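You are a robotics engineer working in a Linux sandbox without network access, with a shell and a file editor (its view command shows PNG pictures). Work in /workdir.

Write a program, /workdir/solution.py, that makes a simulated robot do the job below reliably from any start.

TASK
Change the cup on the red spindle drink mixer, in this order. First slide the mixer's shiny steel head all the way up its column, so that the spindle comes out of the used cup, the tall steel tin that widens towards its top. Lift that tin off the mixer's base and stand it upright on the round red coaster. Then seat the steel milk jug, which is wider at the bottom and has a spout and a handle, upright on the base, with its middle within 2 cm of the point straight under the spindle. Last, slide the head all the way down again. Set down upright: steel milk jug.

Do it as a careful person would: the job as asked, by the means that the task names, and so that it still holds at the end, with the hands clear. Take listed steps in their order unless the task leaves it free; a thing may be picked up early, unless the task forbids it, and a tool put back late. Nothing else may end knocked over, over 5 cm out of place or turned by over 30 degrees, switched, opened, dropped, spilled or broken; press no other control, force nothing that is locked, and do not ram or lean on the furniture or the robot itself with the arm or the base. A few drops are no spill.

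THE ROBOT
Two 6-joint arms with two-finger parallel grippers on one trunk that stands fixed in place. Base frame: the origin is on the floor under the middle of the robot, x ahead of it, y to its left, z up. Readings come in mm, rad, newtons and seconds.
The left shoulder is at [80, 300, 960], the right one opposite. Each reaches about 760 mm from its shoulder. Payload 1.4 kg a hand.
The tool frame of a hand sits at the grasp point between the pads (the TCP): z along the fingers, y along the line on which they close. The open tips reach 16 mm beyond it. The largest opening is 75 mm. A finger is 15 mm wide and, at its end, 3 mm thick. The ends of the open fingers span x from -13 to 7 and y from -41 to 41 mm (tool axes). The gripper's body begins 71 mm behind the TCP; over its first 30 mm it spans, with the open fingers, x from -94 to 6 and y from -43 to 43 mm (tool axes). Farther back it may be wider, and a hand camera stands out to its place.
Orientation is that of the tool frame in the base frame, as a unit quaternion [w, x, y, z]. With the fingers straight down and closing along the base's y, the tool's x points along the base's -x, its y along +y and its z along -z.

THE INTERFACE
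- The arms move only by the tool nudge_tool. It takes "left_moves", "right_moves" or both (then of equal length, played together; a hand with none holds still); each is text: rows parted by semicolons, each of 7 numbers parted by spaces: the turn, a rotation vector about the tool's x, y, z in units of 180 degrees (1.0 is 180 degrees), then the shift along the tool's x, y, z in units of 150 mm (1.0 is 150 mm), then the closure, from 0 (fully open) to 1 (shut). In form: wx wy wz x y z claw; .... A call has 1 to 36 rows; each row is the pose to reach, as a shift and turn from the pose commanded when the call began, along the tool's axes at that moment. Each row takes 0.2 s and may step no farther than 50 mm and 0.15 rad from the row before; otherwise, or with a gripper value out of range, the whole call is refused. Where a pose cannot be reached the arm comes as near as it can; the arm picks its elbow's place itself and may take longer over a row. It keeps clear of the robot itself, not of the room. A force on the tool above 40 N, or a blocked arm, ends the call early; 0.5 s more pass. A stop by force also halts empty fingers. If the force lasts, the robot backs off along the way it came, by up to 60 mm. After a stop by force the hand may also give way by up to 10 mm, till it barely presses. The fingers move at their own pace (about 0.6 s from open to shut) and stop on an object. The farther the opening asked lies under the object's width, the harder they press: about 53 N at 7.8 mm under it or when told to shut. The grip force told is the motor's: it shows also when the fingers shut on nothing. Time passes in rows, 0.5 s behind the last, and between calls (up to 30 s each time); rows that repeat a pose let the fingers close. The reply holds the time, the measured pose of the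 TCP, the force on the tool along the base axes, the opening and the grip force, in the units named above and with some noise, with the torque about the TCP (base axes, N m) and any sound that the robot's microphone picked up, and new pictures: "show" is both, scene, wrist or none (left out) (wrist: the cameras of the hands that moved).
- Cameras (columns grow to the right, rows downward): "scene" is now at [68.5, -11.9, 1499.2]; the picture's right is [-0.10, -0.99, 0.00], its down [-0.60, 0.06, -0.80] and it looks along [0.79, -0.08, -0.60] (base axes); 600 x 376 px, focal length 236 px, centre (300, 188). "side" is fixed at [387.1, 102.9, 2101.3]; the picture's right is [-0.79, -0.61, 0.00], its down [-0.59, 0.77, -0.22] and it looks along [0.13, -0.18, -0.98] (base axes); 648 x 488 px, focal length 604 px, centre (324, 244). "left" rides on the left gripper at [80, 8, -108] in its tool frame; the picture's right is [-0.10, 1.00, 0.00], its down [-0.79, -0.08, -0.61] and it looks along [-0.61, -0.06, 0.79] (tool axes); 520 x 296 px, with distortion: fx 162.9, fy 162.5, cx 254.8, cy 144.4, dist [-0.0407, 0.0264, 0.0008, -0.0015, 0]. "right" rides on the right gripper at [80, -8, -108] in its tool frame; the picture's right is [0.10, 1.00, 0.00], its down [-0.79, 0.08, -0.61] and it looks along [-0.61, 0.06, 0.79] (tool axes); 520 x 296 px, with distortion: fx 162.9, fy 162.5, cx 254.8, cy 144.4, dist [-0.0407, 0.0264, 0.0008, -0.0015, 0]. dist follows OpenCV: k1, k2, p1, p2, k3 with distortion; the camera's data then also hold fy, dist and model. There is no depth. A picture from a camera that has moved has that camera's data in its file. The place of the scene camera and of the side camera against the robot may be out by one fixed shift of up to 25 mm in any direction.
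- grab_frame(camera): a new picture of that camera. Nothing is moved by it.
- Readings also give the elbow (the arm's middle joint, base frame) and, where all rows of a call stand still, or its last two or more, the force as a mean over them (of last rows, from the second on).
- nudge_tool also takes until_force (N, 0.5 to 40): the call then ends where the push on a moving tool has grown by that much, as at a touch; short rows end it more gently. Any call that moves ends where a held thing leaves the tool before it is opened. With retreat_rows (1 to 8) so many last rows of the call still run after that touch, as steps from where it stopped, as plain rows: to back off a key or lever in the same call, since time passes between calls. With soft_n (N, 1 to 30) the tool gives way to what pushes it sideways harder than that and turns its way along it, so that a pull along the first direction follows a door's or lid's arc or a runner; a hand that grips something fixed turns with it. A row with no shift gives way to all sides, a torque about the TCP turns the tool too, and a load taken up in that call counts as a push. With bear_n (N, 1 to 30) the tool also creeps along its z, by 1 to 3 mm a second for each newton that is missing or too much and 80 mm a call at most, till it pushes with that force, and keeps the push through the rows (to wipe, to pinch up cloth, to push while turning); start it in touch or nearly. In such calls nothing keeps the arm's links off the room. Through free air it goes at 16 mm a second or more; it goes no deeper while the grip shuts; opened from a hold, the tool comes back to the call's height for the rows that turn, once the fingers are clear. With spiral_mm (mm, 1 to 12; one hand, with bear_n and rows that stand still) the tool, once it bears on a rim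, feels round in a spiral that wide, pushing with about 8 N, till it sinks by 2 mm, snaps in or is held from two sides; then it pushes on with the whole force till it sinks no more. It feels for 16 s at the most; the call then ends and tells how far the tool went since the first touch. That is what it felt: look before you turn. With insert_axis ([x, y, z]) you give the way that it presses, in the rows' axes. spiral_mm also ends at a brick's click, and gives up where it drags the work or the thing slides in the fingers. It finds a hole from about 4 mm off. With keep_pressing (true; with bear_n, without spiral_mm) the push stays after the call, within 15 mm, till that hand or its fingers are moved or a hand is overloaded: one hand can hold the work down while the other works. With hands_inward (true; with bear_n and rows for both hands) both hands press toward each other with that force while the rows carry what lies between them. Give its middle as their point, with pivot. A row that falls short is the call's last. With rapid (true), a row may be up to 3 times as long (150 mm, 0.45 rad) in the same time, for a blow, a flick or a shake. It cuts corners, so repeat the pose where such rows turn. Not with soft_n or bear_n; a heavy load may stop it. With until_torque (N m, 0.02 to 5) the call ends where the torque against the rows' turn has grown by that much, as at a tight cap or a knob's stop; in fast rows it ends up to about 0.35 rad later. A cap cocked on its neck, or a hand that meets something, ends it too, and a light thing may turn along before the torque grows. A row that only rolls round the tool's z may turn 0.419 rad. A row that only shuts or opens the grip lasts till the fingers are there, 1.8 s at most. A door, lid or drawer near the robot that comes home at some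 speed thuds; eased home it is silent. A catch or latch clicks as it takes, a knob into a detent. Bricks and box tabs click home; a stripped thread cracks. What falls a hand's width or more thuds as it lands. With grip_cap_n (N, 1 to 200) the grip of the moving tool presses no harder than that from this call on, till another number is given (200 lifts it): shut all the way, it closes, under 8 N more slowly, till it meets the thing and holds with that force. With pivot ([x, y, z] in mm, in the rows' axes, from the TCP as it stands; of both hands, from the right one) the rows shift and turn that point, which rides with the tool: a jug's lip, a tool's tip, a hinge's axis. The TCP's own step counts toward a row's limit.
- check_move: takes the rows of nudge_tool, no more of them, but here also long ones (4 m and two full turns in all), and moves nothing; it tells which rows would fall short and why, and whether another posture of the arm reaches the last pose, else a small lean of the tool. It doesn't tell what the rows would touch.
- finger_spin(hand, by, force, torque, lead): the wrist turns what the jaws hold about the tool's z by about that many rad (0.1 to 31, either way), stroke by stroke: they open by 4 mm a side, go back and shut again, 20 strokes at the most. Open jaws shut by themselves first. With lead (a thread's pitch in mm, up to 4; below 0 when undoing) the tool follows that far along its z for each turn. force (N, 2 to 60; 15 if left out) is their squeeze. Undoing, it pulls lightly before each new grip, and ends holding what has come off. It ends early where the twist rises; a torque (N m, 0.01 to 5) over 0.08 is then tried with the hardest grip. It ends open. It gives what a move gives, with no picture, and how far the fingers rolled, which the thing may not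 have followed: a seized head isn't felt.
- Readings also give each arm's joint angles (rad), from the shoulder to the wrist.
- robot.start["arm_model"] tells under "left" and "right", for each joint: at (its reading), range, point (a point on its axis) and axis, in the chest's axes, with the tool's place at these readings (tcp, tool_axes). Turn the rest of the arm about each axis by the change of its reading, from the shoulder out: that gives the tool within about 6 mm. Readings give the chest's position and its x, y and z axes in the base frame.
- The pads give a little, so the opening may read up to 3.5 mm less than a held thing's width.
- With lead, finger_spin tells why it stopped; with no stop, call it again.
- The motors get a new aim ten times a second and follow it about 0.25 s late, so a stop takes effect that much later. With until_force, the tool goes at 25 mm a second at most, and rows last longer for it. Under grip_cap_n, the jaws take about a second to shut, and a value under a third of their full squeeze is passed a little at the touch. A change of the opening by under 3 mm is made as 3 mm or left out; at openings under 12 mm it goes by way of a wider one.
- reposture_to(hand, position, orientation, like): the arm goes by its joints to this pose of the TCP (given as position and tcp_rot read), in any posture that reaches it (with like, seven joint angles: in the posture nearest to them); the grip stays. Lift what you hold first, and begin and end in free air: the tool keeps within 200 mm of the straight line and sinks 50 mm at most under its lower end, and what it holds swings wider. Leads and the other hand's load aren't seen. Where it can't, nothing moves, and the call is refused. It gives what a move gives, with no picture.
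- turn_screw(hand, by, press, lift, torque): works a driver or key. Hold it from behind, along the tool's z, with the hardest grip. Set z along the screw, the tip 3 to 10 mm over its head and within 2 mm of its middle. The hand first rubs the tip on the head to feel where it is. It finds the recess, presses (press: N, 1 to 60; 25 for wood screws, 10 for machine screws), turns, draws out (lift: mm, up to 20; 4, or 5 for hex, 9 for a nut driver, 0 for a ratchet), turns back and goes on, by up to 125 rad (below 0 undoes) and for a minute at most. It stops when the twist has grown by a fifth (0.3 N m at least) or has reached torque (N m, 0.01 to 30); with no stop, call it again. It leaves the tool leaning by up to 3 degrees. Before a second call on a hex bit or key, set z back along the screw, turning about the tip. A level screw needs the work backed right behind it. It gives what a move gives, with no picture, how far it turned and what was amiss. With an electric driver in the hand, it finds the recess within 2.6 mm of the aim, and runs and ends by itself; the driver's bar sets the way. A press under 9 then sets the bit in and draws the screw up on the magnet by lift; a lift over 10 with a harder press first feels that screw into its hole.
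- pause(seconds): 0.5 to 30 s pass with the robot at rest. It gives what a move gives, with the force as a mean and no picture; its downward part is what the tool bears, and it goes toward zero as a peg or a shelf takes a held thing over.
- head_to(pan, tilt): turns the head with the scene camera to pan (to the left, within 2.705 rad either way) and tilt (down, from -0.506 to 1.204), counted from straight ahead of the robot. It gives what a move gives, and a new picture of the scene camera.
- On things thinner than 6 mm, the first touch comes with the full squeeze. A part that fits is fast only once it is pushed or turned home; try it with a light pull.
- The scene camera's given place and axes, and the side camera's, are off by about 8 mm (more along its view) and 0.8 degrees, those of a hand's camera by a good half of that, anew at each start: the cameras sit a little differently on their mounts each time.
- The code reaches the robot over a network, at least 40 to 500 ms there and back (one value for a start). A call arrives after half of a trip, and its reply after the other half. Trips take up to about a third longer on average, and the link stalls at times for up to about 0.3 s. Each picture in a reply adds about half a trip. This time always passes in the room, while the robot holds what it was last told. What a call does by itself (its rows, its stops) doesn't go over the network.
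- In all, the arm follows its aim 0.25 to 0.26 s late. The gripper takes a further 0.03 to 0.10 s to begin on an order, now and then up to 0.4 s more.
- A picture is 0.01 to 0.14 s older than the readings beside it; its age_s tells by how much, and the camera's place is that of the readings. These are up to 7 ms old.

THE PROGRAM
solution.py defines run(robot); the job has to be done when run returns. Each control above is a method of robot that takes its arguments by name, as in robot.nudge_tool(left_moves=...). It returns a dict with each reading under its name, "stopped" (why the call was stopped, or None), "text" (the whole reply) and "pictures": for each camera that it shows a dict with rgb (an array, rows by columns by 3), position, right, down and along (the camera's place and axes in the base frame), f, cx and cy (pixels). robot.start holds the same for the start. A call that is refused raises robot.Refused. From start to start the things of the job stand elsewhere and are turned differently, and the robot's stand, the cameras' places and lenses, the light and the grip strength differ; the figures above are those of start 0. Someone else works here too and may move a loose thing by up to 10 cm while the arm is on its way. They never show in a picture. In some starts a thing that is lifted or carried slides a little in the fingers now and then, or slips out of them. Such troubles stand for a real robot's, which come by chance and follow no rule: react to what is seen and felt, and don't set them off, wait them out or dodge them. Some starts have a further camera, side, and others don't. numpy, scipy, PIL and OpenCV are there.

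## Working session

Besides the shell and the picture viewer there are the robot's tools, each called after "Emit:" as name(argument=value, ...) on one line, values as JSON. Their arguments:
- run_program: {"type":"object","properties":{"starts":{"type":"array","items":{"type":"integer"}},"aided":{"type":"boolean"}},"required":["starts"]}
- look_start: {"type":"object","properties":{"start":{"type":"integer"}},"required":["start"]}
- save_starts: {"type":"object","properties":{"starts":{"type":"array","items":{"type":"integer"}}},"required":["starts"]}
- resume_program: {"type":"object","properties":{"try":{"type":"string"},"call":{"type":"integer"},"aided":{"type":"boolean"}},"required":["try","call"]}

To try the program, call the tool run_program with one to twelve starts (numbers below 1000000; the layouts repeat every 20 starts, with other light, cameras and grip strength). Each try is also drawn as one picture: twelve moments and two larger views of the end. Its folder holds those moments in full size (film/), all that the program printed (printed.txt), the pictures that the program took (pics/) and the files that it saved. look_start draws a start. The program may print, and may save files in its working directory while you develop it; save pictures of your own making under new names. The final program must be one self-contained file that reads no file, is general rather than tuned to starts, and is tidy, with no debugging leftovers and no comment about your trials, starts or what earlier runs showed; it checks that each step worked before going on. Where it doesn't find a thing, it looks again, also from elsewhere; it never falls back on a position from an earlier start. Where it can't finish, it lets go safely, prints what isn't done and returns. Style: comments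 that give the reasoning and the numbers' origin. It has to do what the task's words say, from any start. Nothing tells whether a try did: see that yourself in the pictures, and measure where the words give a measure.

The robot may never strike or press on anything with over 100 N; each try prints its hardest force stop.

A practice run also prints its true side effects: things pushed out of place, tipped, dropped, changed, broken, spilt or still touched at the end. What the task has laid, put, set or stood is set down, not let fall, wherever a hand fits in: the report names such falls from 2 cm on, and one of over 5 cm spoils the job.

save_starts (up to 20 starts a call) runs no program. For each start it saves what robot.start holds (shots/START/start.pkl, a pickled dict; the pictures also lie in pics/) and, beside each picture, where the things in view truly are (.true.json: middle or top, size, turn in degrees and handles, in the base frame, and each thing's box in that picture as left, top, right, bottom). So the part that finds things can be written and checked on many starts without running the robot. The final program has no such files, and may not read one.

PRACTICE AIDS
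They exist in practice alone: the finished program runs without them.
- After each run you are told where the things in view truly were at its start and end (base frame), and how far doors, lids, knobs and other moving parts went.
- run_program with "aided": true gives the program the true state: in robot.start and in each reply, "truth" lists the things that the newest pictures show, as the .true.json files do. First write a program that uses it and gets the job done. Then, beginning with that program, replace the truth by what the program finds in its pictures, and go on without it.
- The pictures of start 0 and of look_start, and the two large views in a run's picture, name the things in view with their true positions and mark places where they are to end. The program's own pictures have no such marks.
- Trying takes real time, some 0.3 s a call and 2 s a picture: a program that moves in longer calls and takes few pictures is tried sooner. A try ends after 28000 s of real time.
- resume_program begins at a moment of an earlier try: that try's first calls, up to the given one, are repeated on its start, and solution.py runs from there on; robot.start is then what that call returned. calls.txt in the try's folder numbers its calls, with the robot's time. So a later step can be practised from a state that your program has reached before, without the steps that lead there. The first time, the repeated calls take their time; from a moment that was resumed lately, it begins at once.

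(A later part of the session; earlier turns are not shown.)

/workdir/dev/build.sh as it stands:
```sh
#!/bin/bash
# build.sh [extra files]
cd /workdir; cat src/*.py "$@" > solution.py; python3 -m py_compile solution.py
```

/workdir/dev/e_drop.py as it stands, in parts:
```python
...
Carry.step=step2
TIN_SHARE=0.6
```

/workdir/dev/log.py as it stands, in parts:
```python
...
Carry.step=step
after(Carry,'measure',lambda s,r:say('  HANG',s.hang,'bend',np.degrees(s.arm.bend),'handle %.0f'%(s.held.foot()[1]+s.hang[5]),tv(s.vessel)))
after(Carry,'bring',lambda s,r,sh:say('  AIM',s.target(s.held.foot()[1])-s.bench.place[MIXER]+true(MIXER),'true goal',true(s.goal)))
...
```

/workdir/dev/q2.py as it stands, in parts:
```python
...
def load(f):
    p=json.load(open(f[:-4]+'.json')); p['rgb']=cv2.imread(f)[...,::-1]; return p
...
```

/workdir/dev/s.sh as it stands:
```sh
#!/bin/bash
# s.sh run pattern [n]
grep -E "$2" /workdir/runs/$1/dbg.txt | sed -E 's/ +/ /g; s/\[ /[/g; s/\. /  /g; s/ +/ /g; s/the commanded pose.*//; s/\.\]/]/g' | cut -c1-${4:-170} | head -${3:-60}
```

```bash
cd /workdir; python3 - <<'E'
import pickle,numpy as np,glob,collections,re
from scipy.spatial.transform import Rotation as R
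np.set_printoptions(precision=1,suppress=True,linewidth=220)
for f in sorted(glob.glob('runs/02[0-9]_*/log.pkl')+glob.glob('runs/03*/log.pkl')):
    L=pickle.load(open(f,'rb'))
    for k,r in enumerate(L):
        if 'out of reach' in r['text']:
            l=[l for l in r['text'].split('\n') if 'out of reach' in l][0]; h=l.split()[0]
            print(f,k+1,l[55:])
            for i in range(k-1,min(k+4,len(L))):
                r=L[i]; c=r.get('command')
                w,*x=r[h+'_tcp_rot']; A=R.from_quat([*x,w]).as_matrix()
                print('   ',i+1,r['control'],np.array(r[h+'_position']),None if c is None else (c[0]-r[h+'_position']),'q',np.degrees(np.array(r[h+'_joint angles'])[[0,1,3,4,5,6]]),'op',r[h+'_opening'])
E
```

```text
runs/020_start100/log.pkl 42 an: row 11 (row 11: joint 4 at its end (1 is at the shoulder); short by 11.0 mm and 0.0 rad)
    41 head_to [ 299.9 -374.1 1123.5] None q [-17.2 -23.2  95.1  68.2  91.1   4.5] op 74.8
    42 nudge_tool [ 332.1  -57.  1115.8] [0. 0. 0.] q [ 51.8  13.2  61.   87.1 125.6  68.4] op 74.8
    43 nudge_tool [ 332.1  -57.  1115.8] [ 0. -0.  0.] q [ 51.8  13.2  61.   87.  125.6  68.4] op 74.8
    44 nudge_tool [ 299.2 -371.1 1125.2] [ 0.1 -1.7  0.6] q [-15.7 -22.8  94.2  69.1  92.6   5.3] op 74.8
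    45 head_to [ 299.3 -371.1 1125.2] None q [-15.7 -22.8  94.2  69.1  92.6   5.3] op 74.8
runs/020_start100/log.pkl 46 an: row 11 (row 11: joint 4 at its end (1 is at the shoulder); short by 21.0 mm and 0.0 rad)
    45 head_to [ 299.3 -371.1 1125.2] None q [-15.7 -22.8  94.2  69.1  92.6   5.3] op 74.8
    46 nudge_tool [ 331.1  -66.8 1114.8] [0. 0. 0.] q [ 50.8  11.8  62.7  87.1 125.3  67.5] op 74.8
    47 nudge_tool [ 331.1  -66.8 1114.8] [ 0.  -0.   0.4] q [ 50.9  11.8  62.7  87.1 125.3  67.5] op 74.8
    48 nudge_tool [ 297.4 -371.8 1125.4] [ 1.9 -1.   0.4] q [-16.4 -23.1  94.3  69.3  92.    5.1] op 74.8
    49 head_to [ 297.4 -371.8 1125.5] None q [-16.4 -23.1  94.3  69.3  92.    5.2] op 74.8
runs/020_start100/log.pkl 50 an: row 11 (row 11: joint 4 at its end (1 is at the shoulder); short by 11.0 mm and 0.0 rad)
    49 head_to [ 297.4 -371.8 1125.5] None q [-16.4 -23.1  94.3  69.3  92.    5.2] op 74.8
    50 nudge_tool [ 335.3  -56.6 1114. ] [0. 0. 0.] q [ 51.4  13.8  60.7  87.  125.6  68.5] op 74.8
    51 nudge_tool [ 335.6  -56.4 1114.4] [-0.3 -0.2  1. ] q [ 51.4  13.9  60.4  87.  125.6  68.5] op 74.8
    52 nudge_tool [ 295.9 -373.2 1127.6] [ 3.4  0.4 -1.8] q [-16.6 -23.   93.6  69.9  92.1   4.6] op 74.8
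    53 head_to [ 295.9 -373.3 1127.6] None q [-16.6 -23.   93.6  69.9  92.1   4.6] op 74.8
runs/020_start100/log.pkl 54 an: row 11 (row 11: joint 4 at its end (1 is at the shoulder); short by 21.0 mm and 0.0 rad)
    53 head_to [ 295.9 -373.3 1127.6] None q [-16.6 -23.   93.6  69.9  92.1   4.6] op 74.8
    54 nudge_tool [ 330.9  -65.8 1114.5] [0. 0. 0.] q [ 50.9  11.9  62.6  87.1 125.2  67.8] op 74.8
    55 nudge_tool [ 331.5  -65.6 1115.3] [-0.6 -0.2  0. ] q [ 50.9  12.1  62.3  87.1 125.2  67.8] op 74.8
    56 nudge_tool [ 296.1 -374.  1128.3] [ 3.2  1.2 -2.5] q [-16.6 -23.4  94.   69.4  92.3   4.5] op 74.8
runs/020_start103/log.pkl 182 an: row 9 (row 9: joint 4 at its end (1 is at the shoulder); short by 19.0 mm and 0.017 rad)
    181 head_to [ 317.5 -378.2 1106.7] None q [-15.1 -15.   91.1  70.9  93.4   2.1] op 74.5
    182 nudge_tool [ 386.8 -136.9 1111.1] [0. 0. 0.] q [ 37.1  15.7  58.7  87.8 125.8  57.2] op 74.5
    183 nudge_tool [ 386.9 -136.9 1111. ] [-0.1 -0.   0.1] q [ 37.1  15.7  58.7  87.8 125.8  57.2] op 74.5
    184 nudge_tool [ 317.8 -379.1 1105.1] [-1.3  2.   0.4] q [-15.1 -14.9  91.4  70.7  93.9   2.5] op 74.5
    185 head_to [ 317.8 -379.1 1105.1] None q [-15.1 -14.9  91.4  70.7  93.9   2.5] op 74.5
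runs/020_start103/log.pkl 186 an: row 9 (row 9: joint 4 at its end (1 is at the shoulder); short by 10.0 mm and 0.0 rad)
    185 head_to [ 317.8 -379.1 1105.1] None q [-15.1 -14.9  91.4  70.7  93.9   2.5] op 74.5
    186 nudge_tool [ 392.2 -133.2 1108.4] [0. 0. 0.] q [ 37.4  16.7  58.3  87.2 126.7  58.2] op 74.5
    187 nudge_tool [ 392.3 -133.  1109.8] [-0.1 -0.2  1.2] q [ 37.4  17.   57.6  87.6 126.7  58.2] op 74.5
    188 nudge_tool [ 316.1 -374.4 1106.6] [ 0.4 -2.7 -1.1] q [-13.7 -14.8  90.8  71.8  95.    3.7] op 74.5
    189 head_to [ 316.1 -374.4 1106.6] None q [-13.7 -14.8  90.8  71.8  95.    3.7] op 74.5
runs/020_start103/log.pkl 190 an: row 9 (row 9: joint 4 at its end (1 is at the shoulder); short by 20.0 mm and 0.017 rad)
    189 head_to [ 316.1 -374.4 1106.6] None q [-13.7 -14.8  90.8  71.8  95.    3.7] op 74.5
    190 nudge_tool [ 386.9 -139.3 1110.2] [0. 0. 0.] q [ 36.9  15.2  59.7  87.2 126.   57.1] op 74.5
    191 nudge_tool [ 386.9 -139.3 1110.3] [0.  0.  0.7] q [ 36.9  15.2  59.7  87.2 126.   57.1] op 74.5
    192 nudge_tool [ 315.8 -374.5 1107.1] [ 0.7 -2.6 -1.6] q [-13.9 -14.9  90.8  71.8  94.9   3.9] op 74.5
    193 head_to [ 315.8 -374.5 1107. ] None q [-13.9 -14.9  90.8  71.8  94.9   3.9] op 74.5
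runs/020_start103/log.pkl 194 an: row 9 (row 9: joint 4 at its end (1 is at the shoulder); short by 21.0 mm and 0.017 rad)
    193 head_to [ 315.8 -374.5 1107. ] None q [-13.9 -14.9  90.8  71.8  94.9   3.9] op 74.5
    194 nudge_tool [ 386.9 -137.7 1109.4] [0. 0. 0.] q [ 37.2  15.3  59.8  87.2 126.3  57.7] op 74.5
    195 nudge_tool [ 387.1 -137.8 1110.9] [-0.2  0.1  0.1] q [ 37.2  15.5  59.2  87.6 126.3  57.7] op 74.5
    196 nudge_tool [ 317.4 -377.3 1106. ] [-0.9  0.2 -0.5] q [-14.3 -14.5  90.7  71.5  94.8   3.4] op 74.5
runs/021_start103/log.pkl 34 an: row 2 (row 2: joint 4 at its end (1 is at the shoulder); short by 22.0 mm and 0.017 rad)
    33 grab [ 332.7   23.8 1112.3] None q [ 58.5  28.1  41.2  86.7 122.9  46.4] op 75.1
    34 nudge_tool [ 312.    34.7 1107.1] [0. 0. 0.] q [ 61.7  27.6  42.9  87.5 123.4  50.5] op 75.1
    35 nudge_tool [ 312.    34.7 1107.1] [0. 0. 0.] q [ 61.7  27.6  42.9  87.5 123.4  50.5] op 75.1
    36 nudge_tool [ 311.9   34.7 1107.1] [0.1 0.  0. ] q [ 61.7  27.6  42.9  87.5 123.4  50.5] op 75.1
    37 nudge_tool [ 311.2   34.1 1106.1] [0.7 0.6 2.9] q [ 61.8  27.5  43.2  87.6 123.6  50.5] op 75.1
runs/021_start84/log.pkl 6 an: row 9 (row 9: joint 4 at its end (1 is at the shoulder); short by 21.0 mm and 0.017 rad)
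    5 head_to [ 299.1 -380.5 1109.3] None q [-18.  -19.6  94.1  70.8  91.2   1.5] op 75.0
    6 nudge_tool [ 237.4 -126.  1109.3] [0. 0. 0.] q [ 58.5 -11.   86.5  87.3 123.9  61.8] op 75.0
    7 nudge_tool [ 237.4 -126.  1109.4] [ 0.   0.  -0.1] q [ 58.5 -11.   86.5  87.3 123.9  61.8] op 75.0
    8 nudge_tool [ 237.4 -126.  1109.4] [ 0.   0.  -0.1] q [ 58.5 -11.   86.4  87.3 123.9  61.8] op 75.0
    9 nudge_tool [ 237.6 -125.5 1109.7] [-0.2 -0.5  0.3] q [ 58.6 -10.9  86.2  87.4 123.9  62. ] op 75.0
runs/021_start84/log.pkl 22 an: row 9 (row 9: joint 4 at its end (1 is at the shoulder); short by 19.0 mm and 0.017 rad)
    21 head_to [ 302.9 -380.3 1117.4] None q [-16.2 -21.8  95.3  67.8  94.3   4. ] op 75.0
    22 nudge_tool [ 243.  -128.5 1114.9] [0. 0. 0.] q [ 58.4 -11.2  85.9  87.4 126.1  64. ] op 75.0
    23 nudge_tool [ 243.2 -128.4 1115.4] [-0.2 -0.1 -0.5] q [ 58.4 -11.1  85.7  87.6 126.1  63.9] op 75.0
    24 nudge_tool [ 243.2 -128.3 1115.4] [-0.2 -0.2 -0.5] q [ 58.4 -11.1  85.7  87.6 126.1  63.9] op 75.0
    25 nudge_tool [ 244.2 -127.1 1116. ] [-1.  -1.2  0.8] q [ 58.3 -10.6  85.2  87.6 126.1  64. ] op 75.0
runs/031_start223/log.pkl 92 an: row 1 (row 1: the arm can't take that pose from this posture; short by 0.0 mm and 0.07 rad)
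    91 nudge_tool [ 582.3 -248.1 1043.3] [ 5.   2.9 19. ] q [  9.2  15.9  90.   15.8 104.4  12.1] op 8.7
    92 nudge_tool [ 578.7 -249.  1037.7] [0. 0. 0.] q [  9.1  16.1  89.9  17.2 104.2  11.9] op 14.8
    93 nudge_tool [ 578.7 -249.  1037.7] [0. 0. 0.] q [  9.1  16.1  89.9  17.2 104.2  11.9] op 14.8
    94 nudge_tool [ 581.1 -247.2 1040.4] [-2.4 -1.8 -2.7] q [  9.3  16.1  89.9  16.3 104.2  12.1] op 2.7
    95 nudge_tool [ 570.8 -246.7 1066.5] [-3.7 -2.6 -7. ] q [  9.9  13.1  88.8  19.2 105.5  12.1] op 2.7
runs/031_start223/log.pkl 121 an: row 8 (row 8: joint 4 at its end (1 is at the shoulder); short by 6.0 mm and 0.0 rad)
    120 grab [ 428.3 -244.3 1125.5] None q [11.7  2.4 74.2 64.4 98.9  7.1] op 74.9
    121 nudge_tool [ 434.8  -20.9 1127.3] [0. 0. 0.] q [ 42.6  40.1  17.7  87.9 113.   25.2] op 74.9
    122 nudge_tool [ 434.7  -20.2 1119.8] [-1.2 -1.9  5.6] q [ 42.6  36.6  26.4  83.3 113.   25.3] op 74.9
    123 nudge_tool [ 296.9 -369.2 1106.5] [-0.3 -2.7 -2.2] q [-13.9 -20.3  95.   71.4  94.3   3.3] op 74.9
    124 head_to [ 296.9 -369.2 1106.4] None q [-13.9 -20.3  95.   71.4  94.3   3.3] op 74.9
runs/032_start223/log.pkl 93 an: row 1 (row 1: the arm can't take that pose from this posture; short by 0.0 mm and 0.07 rad)
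    92 nudge_tool [ 581.8 -219.9 1046.3] [ 4.4  3.1 17.9] q [ 13.   17.1  87.4  17.7 107.3  14. ] op 7.6
    93 nudge_tool [ 580.5 -220.4 1042.3] [0. 0. 0.] q [ 12.9  17.3  87.5  18.3 107.   13.7] op 14.1
    94 nudge_tool [ 580.5 -220.4 1042.3] [0. 0. 0.] q [ 12.9  17.3  87.5  18.3 107.   13.7] op 14.1
    95 nudge_tool [ 581.5 -219.8 1043.4] [-1.  -0.6 -1.1] q [ 13.   17.4  87.5  18.  107.2  14. ] op 2.7
    96 grab [ 581.5 -219.8 1043.4] None q [ 13.   17.4  87.5  18.  107.2  14. ] op 2.7
```

```bash
cd /workdir; sed -i "s/after(Carry,'measure',lambda s,r:say/after(Carry,'measure',lambda s,r,**k:say/" dev/log.py
sed -e "/s.arm.grip(min/d" -e 's/TIN_SHARE=0.6/TIN_SHARE=1/' dev/e_drop.py > dev/e_halt.py; dev/build.sh dev/log.py dev/e_halt.py; tail -14 solution.py | cut -c1-150
```

```text
# practice only: let a vessel go over the base's edge once, to try the recovery
_step2=Carry.step; _DROP={}
def step2(s,foot,yaw,give=1.0):
    if not _DROP:
        rng=np.random.default_rng(int(abs(s.arm.joints()).sum()*1e4))
        _DROP.update({JUG:rng.uniform(12,46),TIN:rng.uniform(0,20) if rng.random()<TIN_SHARE else None})
    _step2(s,foot,yaw,give)
    gap=flat(s.bench.off_base(s.bench.place[s.vessel])); g=_DROP[s.vessel]
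    if g is not None and give==1.0 and foot[2]>COUNTER+25 and ((0<gap<g) if s.vessel is JUG else (g<gap<33)):
        _DROP[s.vessel]=None
        say('!! TEST DROP',s.vessel.name,'gap %.0f'%gap,'op',s.arm.reading('opening'),tv(s.vessel))
        raise Trouble('test drop')
Carry.step=step2
TIN_SHARE=1
```

Emit:
run_program(starts=[223,216], aided=true)

```text
start 223: the program ran to its end; ended at 632 s after 315 calls; force stops 0; side effects: none; picture: runs/033_start223/film.png
truly, at the start (base frame, mm): mixer head middle [684.0, -240.0, 1215.0], slid to -0.0 (shut 0.0, open 120.0); mixing tin middle [670.0, -240.0, 985.0], turned 0.0 degrees; cork coaster middle [535.0, 252.0, 902.0], turned -80.0 degrees; steel milk jug middle [594.0, 44.0, 955.0], turned 0.0 degrees; drink mixer base top [670.0, -240.0, 920.0], turned -90.0 degrees; mixer spindle middle [670.0, -240.0, 1038.0], turned to 0.0 degrees (shut 0.0, open 360.0); mixer speed knob middle [760.0, -295.0, 933.0], turned to 0.0 degrees (shut 0.0, open 120.0); drink mixer middle [705.0, -240.0, 1116.0], turned -90.0 degrees; rocks glass middle [780.0, 160.0, 943.0], turned 0.0 degrees; rocks glass middle [800.0, 380.0, 943.0], turned 0.0 degrees; garnish drawer middle [692.0, -26.0, 751.0], slid to 0.0 (shut 0.0, open 400.0)
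truly, at the end (base frame, mm): mixer head middle [684.0, -240.0, 1215.0], slid to -0.0 (shut 0.0, open 120.0); mixing tin middle [536.0, 249.0, 970.0], turned 42.0 degrees; cork coaster middle [535.0, 252.0, 902.0], turned -80.0 degrees; steel milk jug middle [680.0, -242.0, 975.0], turned -10.0 degrees; drink mixer base top [670.0, -240.0, 920.0], turned -90.0 degrees; mixer spindle middle [670.0, -240.0, 1038.0], turned to 0.0 degrees (shut 0.0, open 360.0)
truly, parts that move: mixer head slides from 0 (shut) to 120 (open) mm: -0 at the start, -0 to 120 on the way, -0 at the end; mixer spindle turns from 0 (shut) to 360 (open) degrees: 0 at the start, 0 to 0 on the way, 0 at the end; mixer speed knob turns from 0 (shut) to 120 (open) degrees: 0 at the start, 0 to 0 on the way, 0 at the end; garnish drawer slides from 0 (shut) to 400 (open) mm: 0 at the start, 0 to 0 on the way, 0 at the end; press ram slides from 0 (shut) to 75 (open) mm: -0 at the start, -0 to -0 on the way, -0 at the end
Trouble: test drop.
Trouble: test drop.
Done.

start 216: the program ran to its end; ended at 726 s after 324 calls; force stops 0; side effects: none; picture: runs/033_start216/film.png
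truly, at the start (base frame, mm): mixer head middle [734.0, -240.0, 1215.0], slid to -0.0 (shut 0.0, open 120.0); mixing tin middle [720.0, -240.0, 985.0], turned 0.0 degrees; cork coaster middle [588.0, 240.0, 902.0], turned 40.0 degrees; steel milk jug middle [619.0, 11.0, 955.0], turned 0.0 degrees; drink mixer base top [720.0, -240.0, 920.0], turned -90.0 degrees; mixer spindle middle [720.0, -240.0, 1038.0], turned to 0.0 degrees (shut 0.0, open 360.0); drink mixer middle [755.0, -240.0, 1116.0], turned -90.0 degrees
truly, at the end (base frame, mm): mixer head middle [734.0, -240.0, 1215.0], slid to -0.0 (shut 0.0, open 120.0); mixing tin middle [585.0, 243.0, 970.0], turned 21.0 degrees; cork coaster middle [588.0, 240.0, 902.0], turned 40.0 degrees; steel milk jug middle [729.0, -243.0, 975.0], turned -10.0 degrees; drink mixer base top [720.0, -240.0, 920.0], turned -90.0 degrees; mixer spindle middle [720.0, -240.0, 1038.0], turned to 0.0 degrees (shut 0.0, open 360.0)
truly, parts that move: mixer head slides from 0 (shut) to 120 (open) mm: -0 at the start, -0 to 120 on the way, -0 at the end; mixer spindle turns from 0 (shut) to 360 (open) degrees: 0 at the start, 0 to 0 on the way, 0 at the end; mixer speed knob turns from 0 (shut) to 120 (open) degrees: 0 at the start, 0 to 0 on the way, 0 at the end; garnish drawer slides from 0 (shut) to 400 (open) mm: 0 at the start, 0 to 0 on the way, 0 at the end; press ram slides from 0 (shut) to 75 (open) mm: -0 at the start, -0 to -0 on the way, -0 at the end
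Trouble: the right hand's camera doesn't show the tin where it stood.
Trouble: test drop.
Trouble: test drop.
Done.
```

```bash
cd /workdir; for r in 033_start223 033_start216; do dev/s.sh $r 'HANG|!!|retreat|END' 200 170; echo; done; dev/build.sh; awk 'length>120' solution.py; tail -3 solution.py; cp solution.py dev/solution_run034.py; rm -rf dev/src_run034; cp -r src dev/src_run034
```

```text
129.5 50 HANG [2.2 -0.3 0.5 0.3 1.5 -14.2] bend [1.3 -2.4 -0 ] handle -4 T[579 46.4 906 ] tilt 1 yaw 2.0
141.8 56 HANG [5.3 -0.5 1.8 0 2 -15.1] bend [2.1 -1.3 -0.4] handle 15 T[640.1 -11.7 920 ] tilt 1 yaw 21.0
198.5 84 HANG [1.8 -0.6 -3 -1.3 -4.9 -10 ] bend [2.3 -1.6 -0.9] handle -0 T[677 -241 922] tilt 5 yaw -6.0
210.4 91 !! TEST DROP tin gap 5 op 7.2 T[587 -226 930] tilt 5 yaw 4.0
210.4 91 !! TROUBLE in bring test drop
210.4 92 HANG [0.9 -1.1 -3.9 0 -6 -10 ] bend [2.2 -1.1 -1 ] handle 10 T[587 -226 930] tilt 5 yaw 4.0
216.2 95 retreat foot [550.5 -225 908.8] op 7.2 trim [-1.1 -0.1 7.2] T[543 -226 911] tilt 6 yaw 4.0
264.5 120 HANG [3.1 -1.2 -1.4 0.5 0 0.1] bend [1.9 -1.9 -1.6] handle 10 T[556 -231 909] tilt 0 yaw -4.0
296.1 141 HANG [2.6 -0.3 -1.4 -0.4 0 0.1] bend [1.5 -1.7 -1.6] handle 30 T[520 9 906] tilt 1 yaw 16.0
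349.3 167 HANG [0.5 0.9 -1.6 -0.4 0 60.2] bend [5 2.4 -2.9] handle 31 T[529 14 908] tilt 0 yaw 23.0
379.8 187 HANG [1.3 0.3 -0.9 0.5 0.7 60.2] bend [5 1.6 -2.9] handle 50 T[538 251 922] tilt 1 yaw 42.0
436.4 222 HANG [1.7 0.2 -0.6 -0.5 0.2 -14.9] bend [1.9 -1.1 -0.6] handle 15 T[645.9 -15.2 905 ] tilt 1 yaw 19.0
454.4 230 !! TEST DROP jug gap 42 op 71.1 T[643.3 -112.9 930 ] tilt 2 yaw -11.0
454.4 230 !! TROUBLE in bring test drop
454.4 231 HANG [3.4 0.5 1.8 0.5 -1.5 -14.9] bend [1.8 -2.7 -0.5] handle -15 T[643.3 -112.9 930 ] tilt 2 yaw -11.0
460.8 232 retreat foot [643.2 -104.3 950.2] op 71.1 trim [-1 0.3 13.4] T[639.3 -104.9 951 ] tilt 1 yaw -11.0
521.9 268 HANG [-0.9 0.3 0.5 -0.2 0.4 -12.4] bend [1.7 -2.6 0.1] handle -11 T[643.2 -101.5 908 ] tilt 1 yaw -9.0
541.8 280 HANG [1.3 0.1 2.2 -0.2 0 -12.4] bend [2.4 -2.1 -0.5] handle -13 T[662.2 -240.2 935 ] tilt 1 yaw -10.0
612.8 308 !! call nudge_tool None ['heard: thud']
632.3 315 END tin [1 -3] jug axis [-5.8 0.8] box [10 -2] worst 10.2 head -0.0 cpu 160

142.6 49 HANG [1.4 -0.5 0 0.5 -0.5 -27.8] bend [-1.6 1.9 1.4] handle -8 T[609.1 14.3 909 ] tilt 0 yaw 6.0
157.5 57 HANG [2.2 0.2 0.9 0.3 -1 -29.6] bend [-1.2 1.2 1.4] handle -10 T[695.1 -72.7 911 ] tilt 1 yaw 6.0
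208.4 76 !! MOVED mixing tin [-2 -30 0] yaw 1.0 tilt 0 L [-427.7 616.9 124.9] R [-56.2 -27.3 106.3]
209.5 78 !! TROUBLE in align the right hand's camera doesn't show the tin where it stood
259.7 102 HANG [-5 -1.1 1.8 0.5 -1.9 10 ] bend [-0.6 1.5 1.2] handle -1 T[714 -273 928] tilt 2 yaw 4.0
276.2 111 !! TEST DROP tin gap 19 op 8.4 T[626 -212 932] tilt 2 yaw 4.0
276.2 111 !! TROUBLE in bring test drop
276.2 112 HANG [-5.9 -1.7 1.8 0 -1.9 10 ] bend [-1.1 1.3 1.2] handle -0 T[626 -212 932] tilt 2 yaw 4.0
280.9 114 retreat foot [600.2 -209.5 930.8] op 8.4 trim [-1.4 2.5 8.4] T[596 -207 931] tilt 2 yaw 5.0
338.9 142 HANG [-2.8 -1.9 -1.6 -0.5 -2.3 -9.7] bend [-0.5 0.2 1.1] handle 0 T[601 -215 907] tilt 2 yaw 4.0
379.7 166 HANG [-0.6 -1.4 -2.4 -0.9 -4.3 -9.7] bend [-1.2 1.1 1.3] handle 11 T[568 58 906] tilt 3 yaw 12.0
442.1 195 HANG [-0.5 0.3 -1.8 -1.6 -1.1 30 ] bend [-0.8 0.8 0.7] handle 10 T[575 59 910] tilt 2 yaw 11.0
467.9 210 HANG [-0.4 0.3 -1.8 -1.6 -1.1 30 ] bend [-1.1 0.8 1.1] handle 20 T[589 243 923] tilt 2 yaw 21.0
532.2 244 HANG [-0.9 0.7 2.1 -0.5 2 -2.2] bend [-1.1 1.8 1.6] handle 8 T[695.2 -72.2 906 ] tilt 0 yaw 8.0
542.5 247 !! TEST DROP jug gap 40 op 71.6 T[695 -116.4 927 ] tilt 0 yaw -2.0
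542.5 247 !! TROUBLE in bring test drop
542.5 248 HANG [-2.7 0.3 0.3 -0.8 2.9 -2.2] bend [-1.2 1.9 1.6] handle -2 T[695 -116.4 927 ] tilt 0 yaw -2.0
548.8 249 retreat foot [691.2 -104.7 938.5] op 71.6 trim [0.6 0.5 -5.3] T[698 -103.4 940 ] tilt 1 yaw -2.0
610.8 280 HANG [1.3 0.5 -0.9 -0.3 1.9 -11.3] bend [-1.2 1.7 1.7] handle -0 T[701 -100.3 909 ] tilt 0 yaw 1.0
636.0 293 HANG [4 0.8 0 -0.5 2.8 -12.2] bend [-0.8 1.5 1.5] handle -13 T[716.2 -241.2 934 ] tilt 0 yaw -10.0
705.8 317 !! call nudge_tool None ['heard: thud']
726.2 324 END tin [-3 3] jug axis [-6.8 -0.2] box [9 -3] worst 9.5 head -0.0 cpu 184

def run(robot):
    left = Job(robot).run()
    print("Not done: " + "; ".join(left) + "." if left else "Done.")
```

Emit:
run_program(starts=[234,235,236,237,238,239,240,241,242,243,244,245])

```text
start 234: the program ran to its end; ended at 768 s after 310 calls; force stops 0; side effects: none; picture: runs/034_start234/film.png
truly, at the start (base frame, mm): mixer head middle [734.0, -190.0, 1215.0], slid to -0.0 (shut 0.0, open 120.0); mixing tin middle [720.0, -190.0, 985.0], turned 0.0 degrees; cork coaster middle [607.0, 223.0, 902.0], turned -49.0 degrees; steel milk jug middle [584.0, 67.0, 955.0], turned 0.0 degrees; drink mixer base top [720.0, -190.0, 920.0], turned -90.0 degrees; mixer spindle middle [720.0, -190.0, 1038.0], turned to 0.0 degrees (shut 0.0, open 360.0); drink mixer middle [755.0, -190.0, 1116.0], turned -90.0 degrees; rocks glass middle [830.0, 210.0, 943.0], turned 0.0 degrees
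truly, at the end (base frame, mm): mixer head middle [734.0, -190.0, 1215.0], slid to -0.0 (shut 0.0, open 120.0); mixing tin middle [609.0, 222.0, 970.0], turned 54.0 degrees; cork coaster middle [607.0, 223.0, 902.0], turned -49.0 degrees; steel milk jug middle [728.0, -190.0, 975.0], turned -6.0 degrees; drink mixer base top [720.0, -190.0, 920.0], turned -90.0 degrees
truly, parts that move: mixer head slides from 0 (shut) to 120 (open) mm: -0 at the start, -0 to 120 on the way, -0 at the end; mixer spindle turns from 0 (shut) to 360 (open) degrees: 0 at the start, 0 to 0 on the way, -0 at the end; mixer speed knob turns from 0 (shut) to 120 (open) degrees: 0 at the start, 0 to 0 on the way, 0 at the end; garnish drawer slides from 0 (shut) to 400 (open) mm: 0 at the start, 0 to 0 on the way, 0 at the end; press ram slides from 0 (shut) to 75 (open) mm: -0 at the start, -0 to -0 on the way, -0 at the end
Trouble: the tin has slid in the fingers.
Done.

start 235: the program ran to its end; ended at 572 s after 247 calls; force stops 0; side effects: none; picture: runs/034_start235/film.png
truly, at the start (base frame, mm): mixer head middle [684.0, -190.0, 1215.0], slid to -0.0 (shut 0.0, open 120.0); mixing tin middle [670.0, -190.0, 985.0], turned 0.0 degrees; cork coaster middle [550.0, 237.0, 902.0], turned -57.0 degrees; steel milk jug middle [615.0, 71.0, 955.0], turned 0.0 degrees; drink mixer base top [670.0, -190.0, 920.0], turned -90.0 degrees; mixer spindle middle [670.0, -190.0, 1038.0], turned to 0.0 degrees (shut 0.0, open 360.0); mixer speed knob middle [760.0, -245.0, 933.0], turned to 0.0 degrees (shut 0.0, open 120.0); drink mixer middle [705.0, -190.0, 1116.0], turned -90.0 degrees; rocks glass middle [780.0, 210.0, 943.0], turned 0.0 degrees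; garnish drawer middle [692.0, 24.0, 751.0], slid to 0.0 (shut 0.0, open 400.0); rocks glass middle [800.0, 430.0, 943.0], turned 0.0 degrees
truly, at the end (base frame, mm): mixer head middle [684.0, -190.0, 1215.0], slid to -0.0 (shut 0.0, open 120.0); mixing tin middle [553.0, 238.0, 970.0], turned 26.0 degrees; cork coaster middle [550.0, 237.0, 902.0], turned -57.0 degrees; steel milk jug middle [680.0, -191.0, 975.0], turned 0.0 degrees; drink mixer base top [670.0, -190.0, 920.0], turned -90.0 degrees; mixer spindle middle [670.0, -190.0, 1038.0], turned to 0.0 degrees (shut 0.0, open 360.0)
truly, parts that move: mixer head slides from 0 (shut) to 120 (open) mm: -0 at the start, -0 to 120 on the way, -0 at the end; mixer spindle turns from 0 (shut) to 360 (open) degrees: 0 at the start, 0 to 0 on the way, 0 at the end; mixer speed knob turns from 0 (shut) to 120 (open) degrees: 0 at the start, 0 to 0 on the way, 0 at the end; garnish drawer slides from 0 (shut) to 400 (open) mm: 0 at the start, 0 to 0 on the way, 0 at the end; press ram slides from 0 (shut) to 75 (open) mm: -0 at the start, -0 to -0 on the way, -0 at the end
Done.

start 236: the program ran to its end; ended at 534 s after 238 calls; force stops 0; side effects: none; picture: runs/034_start236/film.png
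truly, at the start (base frame, mm): mixer head middle [734.0, -240.0, 1215.0], slid to -0.0 (shut 0.0, open 120.0); mixing tin middle [720.0, -240.0, 985.0], turned 0.0 degrees; cork coaster middle [588.0, 240.0, 902.0], turned 40.0 degrees; steel milk jug middle [619.0, 11.0, 955.0], turned 0.0 degrees; drink mixer base top [720.0, -240.0, 920.0], turned -90.0 degrees; mixer spindle middle [720.0, -240.0, 1038.0], turned to 0.0 degrees (shut 0.0, open 360.0); drink mixer middle [755.0, -240.0, 1116.0], turned -90.0 degrees
truly, at the end (base frame, mm): mixer head middle [734.0, -240.0, 1215.0], slid to -0.0 (shut 0.0, open 120.0); mixing tin middle [590.0, 239.0, 970.0], turned 43.0 degrees; cork coaster middle [588.0, 240.0, 902.0], turned 40.0 degrees; steel milk jug middle [731.0, -237.0, 975.0], turned 4.0 degrees; drink mixer base top [720.0, -240.0, 920.0], turned -90.0 degrees; mixer spindle middle [720.0, -240.0, 1038.0], turned to -0.0 degrees (shut 0.0, open 360.0)
truly, parts that move: mixer head slides from 0 (shut) to 120 (open) mm: -0 at the start, -0 to 120 on the way, -0 at the end; mixer spindle turns from 0 (shut) to 360 (open) degrees: 0 at the start, 0 to 0 on the way, -0 at the end; mixer speed knob turns from 0 (shut) to 120 (open) degrees: 0 at the start, 0 to 0 on the way, 0 at the end; garnish drawer slides from 0 (shut) to 400 (open) mm: 0 at the start, 0 to 0 on the way, 0 at the end; press ram slides from 0 (shut) to 75 (open) mm: -0 at the start, -0 to -0 on the way, -0 at the end
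Done.

start 237: the program ran to its end; ended at 556 s after 245 calls; force stops 0; side effects: none; picture: runs/034_start237/film.png
truly, at the start (base frame, mm): mixer head middle [634.0, -190.0, 1215.0], slid to -0.0 (shut 0.0, open 120.0); mixing tin middle [620.0, -190.0, 985.0], turned 0.0 degrees; cork coaster middle [518.0, 156.0, 902.0], turned 23.0 degrees; steel milk jug middle [601.0, -30.0, 955.0], turned 0.0 degrees; drink mixer base top [620.0, -190.0, 920.0], turned -90.0 degrees; mixer spindle middle [620.0, -190.0, 1038.0], turned to 0.0 degrees (shut 0.0, open 360.0); mixer speed knob middle [710.0, -245.0, 933.0], turned to 0.0 degrees (shut 0.0, open 120.0); drink mixer middle [655.0, -190.0, 1116.0], turned -90.0 degrees; rocks glass middle [730.0, 210.0, 943.0], turned 0.0 degrees
truly, at the end (base frame, mm): mixer head middle [634.0, -190.0, 1215.0], slid to -0.0 (shut 0.0, open 120.0); mixing tin middle [524.0, 156.0, 970.0], turned 1.0 degrees; cork coaster middle [518.0, 156.0, 902.0], turned 23.0 degrees; steel milk jug middle [632.0, -184.0, 975.0], turned 15.0 degrees; drink mixer base top [620.0, -190.0, 920.0], turned -90.0 degrees; mixer spindle middle [620.0, -190.0, 1038.0], turned to 0.0 degrees (shut 0.0, open 360.0); drink mixer middle [655.0, -190.0, 1116.0], turned -90.0 degrees; mixer speed knob middle [710.0, -245.0, 933.0], turned to 0.0 degrees (shut 0.0, open 120.0)
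truly, parts that move: mixer head slides from 0 (shut) to 120 (open) mm: -0 at the start, -0 to 120 on the way, -0 at the end; mixer spindle turns from 0 (shut) to 360 (open) degrees: 0 at the start, 0 to 0 on the way, 0 at the end; mixer speed knob turns from 0 (shut) to 120 (open) degrees: 0 at the start, 0 to 0 on the way, 0 at the end; garnish drawer slides from 0 (shut) to 400 (open) mm: 0 at the start, 0 to 0 on the way, 0 at the end; press ram slides from 0 (shut) to 75 (open) mm: -0 at the start, -0 to -0 on the way, -0 at the end
Trouble: the tin has slid in the fingers.
Trouble: the jug has slid in the fingers.
Trouble: the right hand's camera doesn't show the jug where it stood.
Done.

start 238: the program ran to its end; ended at 525 s after 242 calls; force stops 0; side effects: none; picture: runs/034_start238/film.png
truly, at the start (base frame, mm): mixer head middle [734.0, -240.0, 1215.0], slid to -0.0 (shut 0.0, open 120.0); mixing tin middle [720.0, -240.0, 985.0], turned 0.0 degrees; cork coaster middle [681.0, 168.0, 902.0], turned 32.0 degrees; steel milk jug middle [624.0, -14.0, 955.0], turned 0.0 degrees; drink mixer base top [720.0, -240.0, 920.0], turned -90.0 degrees; mixer spindle middle [720.0, -240.0, 1038.0], turned to 0.0 degrees (shut 0.0, open 360.0); drink mixer middle [755.0, -240.0, 1116.0], turned -90.0 degrees
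truly, at the end (base frame, mm): mixer head middle [734.0, -240.0, 1215.0], slid to -0.0 (shut 0.0, open 120.0); mixing tin middle [681.0, 165.0, 970.0], turned 60.0 degrees; cork coaster middle [681.0, 168.0, 902.0], turned 32.0 degrees; steel milk jug middle [732.0, -235.0, 975.0], turned 10.0 degrees; drink mixer base top [720.0, -240.0, 920.0], turned -90.0 degrees; mixer spindle middle [720.0, -240.0, 1038.0], turned to 0.0 degrees (shut 0.0, open 360.0)
truly, parts that move: mixer head slides from 0 (shut) to 120 (open) mm: -0 at the start, -0 to 120 on the way, -0 at the end; mixer spindle turns from 0 (shut) to 360 (open) degrees: 0 at the start, 0 to 0 on the way, 0 at the end; mixer speed knob turns from 0 (shut) to 120 (open) degrees: 0 at the start, 0 to 0 on the way, 0 at the end; garnish drawer slides from 0 (shut) to 400 (open) mm: 0 at the start, 0 to 0 on the way, 0 at the end; press ram slides from 0 (shut) to 75 (open) mm: -0 at the start, -0 to -0 on the way, -0 at the end; ice crusher crank turns from 0 (shut) to 360 (open) degrees: -0 at the start, -0 to -0 on the way, -0 at the end
Done.

start 239: the program ran to its end; ended at 558 s after 252 calls; force stops 0; side effects: none; picture: runs/034_start239/film.png
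truly, at the start (base frame, mm): mixer head middle [684.0, -190.0, 1215.0], slid to -0.0 (shut 0.0, open 120.0); mixing tin middle [670.0, -190.0, 985.0], turned 0.0 degrees; cork coaster middle [522.0, 323.0, 902.0], turned 78.0 degrees; steel milk jug middle [622.0, 95.0, 955.0], turned 0.0 degrees; drink mixer base top [670.0, -190.0, 920.0], turned -90.0 degrees; mixer spindle middle [670.0, -190.0, 1038.0], turned to 0.0 degrees (shut 0.0, open 360.0); mixer speed knob middle [760.0, -245.0, 933.0], turned to 0.0 degrees (shut 0.0, open 120.0); drink mixer middle [705.0, -190.0, 1116.0], turned -90.0 degrees; rocks glass middle [780.0, 210.0, 943.0], turned 0.0 degrees; garnish drawer middle [692.0, 24.0, 751.0], slid to 0.0 (shut 0.0, open 400.0); rocks glass middle [800.0, 430.0, 943.0], turned 0.0 degrees
truly, at the end (base frame, mm): mixer head middle [684.0, -190.0, 1215.0], slid to -0.0 (shut 0.0, open 120.0); mixing tin middle [525.0, 324.0, 970.0], turned 53.0 degrees; cork coaster middle [522.0, 323.0, 902.0], turned 78.0 degrees; steel milk jug middle [681.0, -187.0, 975.0], turned 3.0 degrees; drink mixer base top [670.0, -190.0, 920.0], turned -90.0 degrees; mixer spindle middle [670.0, -190.0, 1038.0], turned to -0.0 degrees (shut 0.0, open 360.0)
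truly, parts that move: mixer head slides from 0 (shut) to 120 (open) mm: -0 at the start, -0 to 120 on the way, -0 at the end; mixer spindle turns from 0 (shut) to 360 (open) degrees: 0 at the start, 0 to 0 on the way, -0 at the end; mixer speed knob turns from 0 (shut) to 120 (open) degrees: 0 at the start, 0 to 0 on the way, 0 at the end; garnish drawer slides from 0 (shut) to 400 (open) mm: 0 at the start, 0 to 0 on the way, 0 at the end; press ram slides from 0 (shut) to 75 (open) mm: -0 at the start, -0 to -0 on the way, -0 at the end
Done.

start 240: the program ran to its end; ended at 598 s after 245 calls; force stops 0; side effects: none; picture: runs/034_start240/film.png
truly, at the start (base frame, mm): mixer head middle [684.0, -140.0, 1215.0], slid to -0.0 (shut 0.0, open 120.0); mixing tin middle [670.0, -140.0, 985.0], turned 0.0 degrees; cork coaster middle [617.0, 191.0, 902.0], turned 111.0 degrees; steel milk jug middle [534.0, 72.0, 955.0], turned 0.0 degrees; drink mixer base top [670.0, -140.0, 920.0], turned -90.0 degrees; mixer spindle middle [670.0, -140.0, 1038.0], turned to 0.0 degrees (shut 0.0, open 360.0); rocks glass middle [780.0, 260.0, 943.0], turned 0.0 degrees; garnish drawer middle [692.0, 74.0, 751.0], slid to 0.0 (shut 0.0, open 400.0); drink mixer middle [705.0, -140.0, 1116.0], turned -90.0 degrees; lime half middle [795.0, 125.0, 926.0], turned 0.0 degrees; rocks glass middle [800.0, 480.0, 943.0], turned 0.0 degrees
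truly, at the end (base frame, mm): mixer head middle [684.0, -140.0, 1215.0], slid to -0.0 (shut 0.0, open 120.0); mixing tin middle [614.0, 189.0, 970.0], turned 47.0 degrees; cork coaster middle [617.0, 191.0, 902.0], turned 111.0 degrees; steel milk jug middle [682.0, -140.0, 975.0], turned -1.0 degrees; drink mixer base top [670.0, -140.0, 920.0], turned -90.0 degrees; mixer spindle middle [670.0, -140.0, 1038.0], turned to 0.0 degrees (shut 0.0, open 360.0)
truly, parts that move: mixer head slides from 0 (shut) to 120 (open) mm: -0 at the start, -0 to 120 on the way, -0 at the end; mixer spindle turns from 0 (shut) to 360 (open) degrees: 0 at the start, 0 to 0 on the way, 0 at the end; garnish drawer slides from 0 (shut) to 400 (open) mm: 0 at the start, 0 to 0 on the way, 0 at the end; mixer speed knob turns from 0 (shut) to 120 (open) degrees: 0 at the start, 0 to 0 on the way, 0 at the end; press ram slides from 0 (shut) to 75 (open) mm: -0 at the start, -0 to -0 on the way, -0 at the end
Trouble: the left hand's camera doesn't show the jug where it stood.
Done.

start 241: the program ran to its end; ended at 606 s after 263 calls; force stops 0; side effects: none; picture: runs/034_start241/film.png
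truly, at the start (base frame, mm): mixer head middle [684.0, -190.0, 1215.0], slid to -0.0 (shut 0.0, open 120.0); mixing tin middle [670.0, -190.0, 985.0], turned 0.0 degrees; cork coaster middle [673.0, 238.0, 902.0], turned -86.0 degrees; steel milk jug middle [531.0, 51.0, 955.0], turned 0.0 degrees; drink mixer base top [670.0, -190.0, 920.0], turned -90.0 degrees; mixer spindle middle [670.0, -190.0, 1038.0], turned to 0.0 degrees (shut 0.0, open 360.0); drink mixer middle [705.0, -190.0, 1116.0], turned -90.0 degrees; rocks glass middle [780.0, 210.0, 943.0], turned 0.0 degrees; garnish drawer middle [692.0, 24.0, 751.0], slid to 0.0 (shut 0.0, open 400.0); rocks glass middle [800.0, 430.0, 943.0], turned 0.0 degrees
truly, at the end (base frame, mm): mixer head middle [684.0, -190.0, 1215.0], slid to -0.0 (shut 0.0, open 120.0); mixing tin middle [672.0, 235.0, 970.0], turned 25.0 degrees; cork coaster middle [673.0, 238.0, 902.0], turned -86.0 degrees; steel milk jug middle [683.0, -188.0, 975.0], turned 6.0 degrees; drink mixer base top [670.0, -190.0, 920.0], turned -90.0 degrees; mixer spindle middle [670.0, -190.0, 1038.0], turned to 0.0 degrees (shut 0.0, open 360.0)
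truly, parts that move: mixer head slides from 0 (shut) to 120 (open) mm: -0 at the start, -0 to 120 on the way, -0 at the end; mixer spindle turns from 0 (shut) to 360 (open) degrees: 0 at the start, 0 to 0 on the way, 0 at the end; garnish drawer slides from 0 (shut) to 400 (open) mm: 0 at the start, 0 to 0 on the way, 0 at the end; mixer speed knob turns from 0 (shut) to 120 (open) degrees: 0 at the start, 0 to 0 on the way, 0 at the end; press ram slides from 0 (shut) to 75 (open) mm: -0 at the start, -0 to -0 on the way, -0 at the end; ice crusher crank turns from 0 (shut) to 360 (open) degrees: -0 at the start, -0 to -0 on the way, -0 at the end
Trouble: the left hand's camera doesn't show the jug where it stood.
Trouble: the right hand's camera doesn't show the jug where it stood.
Done.

start 242: the program ran to its end; ended at 471 s after 197 calls; force stops 0; side effects: none; picture: runs/034_start242/film.png
truly, at the start (base frame, mm): mixer head middle [634.0, -190.0, 1215.0], slid to -0.0 (shut 0.0, open 120.0); mixing tin middle [620.0, -190.0, 985.0], turned 0.0 degrees; cork coaster middle [493.0, 143.0, 902.0], turned 9.0 degrees; steel milk jug middle [551.0, 13.0, 955.0], turned 0.0 degrees; drink mixer base top [620.0, -190.0, 920.0], turned -90.0 degrees; mixer spindle middle [620.0, -190.0, 1038.0], turned to 0.0 degrees (shut 0.0, open 360.0); mixer speed knob middle [710.0, -245.0, 933.0], turned to 0.0 degrees (shut 0.0, open 120.0); drink mixer middle [655.0, -190.0, 1116.0], turned -90.0 degrees; rocks glass middle [730.0, 210.0, 943.0], turned 0.0 degrees
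truly, at the end (base frame, mm): mixer head middle [634.0, -190.0, 1215.0], slid to -0.0 (shut 0.0, open 120.0); mixing tin middle [498.0, 133.0, 970.0], turned -2.0 degrees; cork coaster middle [493.0, 143.0, 902.0], turned 9.0 degrees; steel milk jug middle [626.0, -190.0, 975.0], turned 0.0 degrees; drink mixer base top [620.0, -190.0, 920.0], turned -90.0 degrees; mixer spindle middle [620.0, -190.0, 1038.0], turned to 0.0 degrees (shut 0.0, open 360.0); drink mixer middle [655.0, -190.0, 1116.0], turned -90.0 degrees
truly, parts that move: mixer head slides from 0 (shut) to 120 (open) mm: -0 at the start, -0 to 120 on the way, -0 at the end; mixer spindle turns from 0 (shut) to 360 (open) degrees: 0 at the start, 0 to 0 on the way, 0 at the end; mixer speed knob turns from 0 (shut) to 120 (open) degrees: 0 at the start, 0 to 0 on the way, 0 at the end; garnish drawer slides from 0 (shut) to 400 (open) mm: 0 at the start, 0 to 0 on the way, 0 at the end
Done.

start 243: the program ran to its end; ended at 635 s after 278 calls; force stops 0; side effects: none; picture: runs/034_start243/film.png
truly, at the start (base frame, mm): mixer head middle [684.0, -240.0, 1215.0], slid to -0.0 (shut 0.0, open 120.0); mixing tin middle [670.0, -240.0, 985.0], turned 0.0 degrees; cork coaster middle [535.0, 252.0, 902.0], turned -80.0 degrees; steel milk jug middle [594.0, 44.0, 955.0], turned 0.0 degrees; drink mixer base top [670.0, -240.0, 920.0], turned -90.0 degrees; mixer spindle middle [670.0, -240.0, 1038.0], turned to 0.0 degrees (shut 0.0, open 360.0); mixer speed knob middle [760.0, -295.0, 933.0], turned to 0.0 degrees (shut 0.0, open 120.0); drink mixer middle [705.0, -240.0, 1116.0], turned -90.0 degrees; rocks glass middle [780.0, 160.0, 943.0], turned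 0.0 degrees; rocks glass middle [800.0, 380.0, 943.0], turned 0.0 degrees; garnish drawer middle [692.0, -26.0, 751.0], slid to 0.0 (shut 0.0, open 400.0)
truly, at the end (base frame, mm): mixer head middle [684.0, -240.0, 1215.0], slid to -0.0 (shut 0.0, open 120.0); mixing tin middle [536.0, 250.0, 970.0], turned 26.0 degrees; cork coaster middle [535.0, 252.0, 902.0], turned -80.0 degrees; steel milk jug middle [682.0, -238.0, 975.0], turned 9.0 degrees; drink mixer base top [670.0, -240.0, 920.0], turned -90.0 degrees; mixer spindle middle [670.0, -240.0, 1038.0], turned to 0.0 degrees (shut 0.0, open 360.0)
truly, parts that move: mixer head slides from 0 (shut) to 120 (open) mm: -0 at the start, -0 to 120 on the way, -0 at the end; mixer spindle turns from 0 (shut) to 360 (open) degrees: 0 at the start, 0 to 0 on the way, 0 at the end; mixer speed knob turns from 0 (shut) to 120 (open) degrees: 0 at the start, 0 to 0 on the way, 0 at the end; garnish drawer slides from 0 (shut) to 400 (open) mm: 0 at the start, 0 to 0 on the way, 0 at the end; press ram slides from 0 (shut) to 75 (open) mm: -0 at the start, -0 to -0 on the way, -0 at the end
Trouble: the left arm was stopped: stopped in row 5 (left hand): the held thing left the tool; the commanded pose is now the measured one.
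Trouble: the right hand's camera doesn't show the tin where it stood.
Trouble: something has been moved meanwhile.
Done.

start 244: the program ran to its end; ended at 539 s after 219 calls; force stops 0; side effects: none; picture: runs/034_start244/film.png
truly, at the start (base frame, mm): mixer head middle [684.0, -190.0, 1215.0], slid to -0.0 (shut 0.0, open 120.0); mixing tin middle [670.0, -190.0, 985.0], turned 0.0 degrees; cork coaster middle [549.0, 314.0, 902.0], turned 12.0 degrees; steel milk jug middle [531.0, 86.0, 955.0], turned 0.0 degrees; drink mixer base top [670.0, -190.0, 920.0], turned -90.0 degrees; mixer spindle middle [670.0, -190.0, 1038.0], turned to 0.0 degrees (shut 0.0, open 360.0); mixer speed knob middle [760.0, -245.0, 933.0], turned to 0.0 degrees (shut 0.0, open 120.0); drink mixer middle [705.0, -190.0, 1116.0], turned -90.0 degrees; rocks glass middle [780.0, 210.0, 943.0], turned 0.0 degrees; garnish drawer middle [692.0, 24.0, 751.0], slid to 0.0 (shut 0.0, open 400.0); rocks glass middle [800.0, 430.0, 943.0], turned 0.0 degrees
truly, at the end (base frame, mm): mixer head middle [684.0, -190.0, 1215.0], slid to -0.0 (shut 0.0, open 120.0); mixing tin middle [550.0, 307.0, 970.0], turned 53.0 degrees; cork coaster middle [549.0, 314.0, 902.0], turned 12.0 degrees; steel milk jug middle [679.0, -190.0, 975.0], turned -9.0 degrees; drink mixer base top [670.0, -190.0, 920.0], turned -90.0 degrees; mixer spindle middle [670.0, -190.0, 1038.0], turned to 0.0 degrees (shut 0.0, open 360.0)
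truly, parts that move: mixer head slides from 0 (shut) to 120 (open) mm: -0 at the start, -0 to 120 on the way, -0 at the end; mixer spindle turns from 0 (shut) to 360 (open) degrees: 0 at the start, 0 to 0 on the way, 0 at the end; mixer speed knob turns from 0 (shut) to 120 (open) degrees: 0 at the start, 0 to 0 on the way, 0 at the end; garnish drawer slides from 0 (shut) to 400 (open) mm: 0 at the start, 0 to 0 on the way, 0 at the end; press ram slides from 0 (shut) to 75 (open) mm: -0 at the start, -0 to -0 on the way, -0 at the end
Done.

start 245: the program ran to its end; ended at 648 s after 258 calls; force stops 0; side effects: none; picture: runs/034_start245/film.png
truly, at the start (base frame, mm): mixer head middle [684.0, -190.0, 1215.0], slid to -0.0 (shut 0.0, open 120.0); mixing tin middle [670.0, -190.0, 985.0], turned 0.0 degrees; cork coaster middle [541.0, 278.0, 902.0], turned 52.0 degrees; steel milk jug middle [603.0, 101.0, 955.0], turned 0.0 degrees; drink mixer base top [670.0, -190.0, 920.0], turned -90.0 degrees; mixer spindle middle [670.0, -190.0, 1038.0], turned to 0.0 degrees (shut 0.0, open 360.0); mixer speed knob middle [760.0, -245.0, 933.0], turned to 0.0 degrees (shut 0.0, open 120.0); drink mixer middle [705.0, -190.0, 1116.0], turned -90.0 degrees; rocks glass middle [780.0, 210.0, 943.0], turned 0.0 degrees; garnish drawer middle [692.0, 24.0, 751.0], slid to 0.0 (shut 0.0, open 400.0); rocks glass middle [800.0, 430.0, 943.0], turned 0.0 degrees
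truly, at the end (base frame, mm): mixer head middle [684.0, -190.0, 1215.0], slid to -0.0 (shut 0.0, open 120.0); mixing tin middle [544.0, 277.0, 970.0], turned 52.0 degrees; cork coaster middle [541.0, 278.0, 902.0], turned 52.0 degrees; steel milk jug middle [680.0, -194.0, 975.0], turned -17.0 degrees; drink mixer base top [670.0, -190.0, 920.0], turned -90.0 degrees; mixer spindle middle [670.0, -190.0, 1038.0], turned to 0.0 degrees (shut 0.0, open 360.0)
truly, parts that move: mixer head slides from 0 (shut) to 120 (open) mm: -0 at the start, -0 to 120 on the way, -0 at the end; mixer spindle turns from 0 (shut) to 360 (open) degrees: 0 at the start, 0 to 0 on the way, 0 at the end; mixer speed knob turns from 0 (shut) to 120 (open) degrees: 0 at the start, 0 to 0 on the way, 0 at the end; garnish drawer slides from 0 (shut) to 400 (open) mm: 0 at the start, 0 to 0 on the way, 0 at the end; press ram slides from 0 (shut) to 75 (open) mm: -0 at the start, -0 to -0 on the way, -0 at the end
Trouble: the left hand's camera doesn't show the jug where it stood.
Trouble: the right hand is held up 11 mm from its aim.
Trouble: the right hand's camera doesn't show the jug where it stood.
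Done.
```

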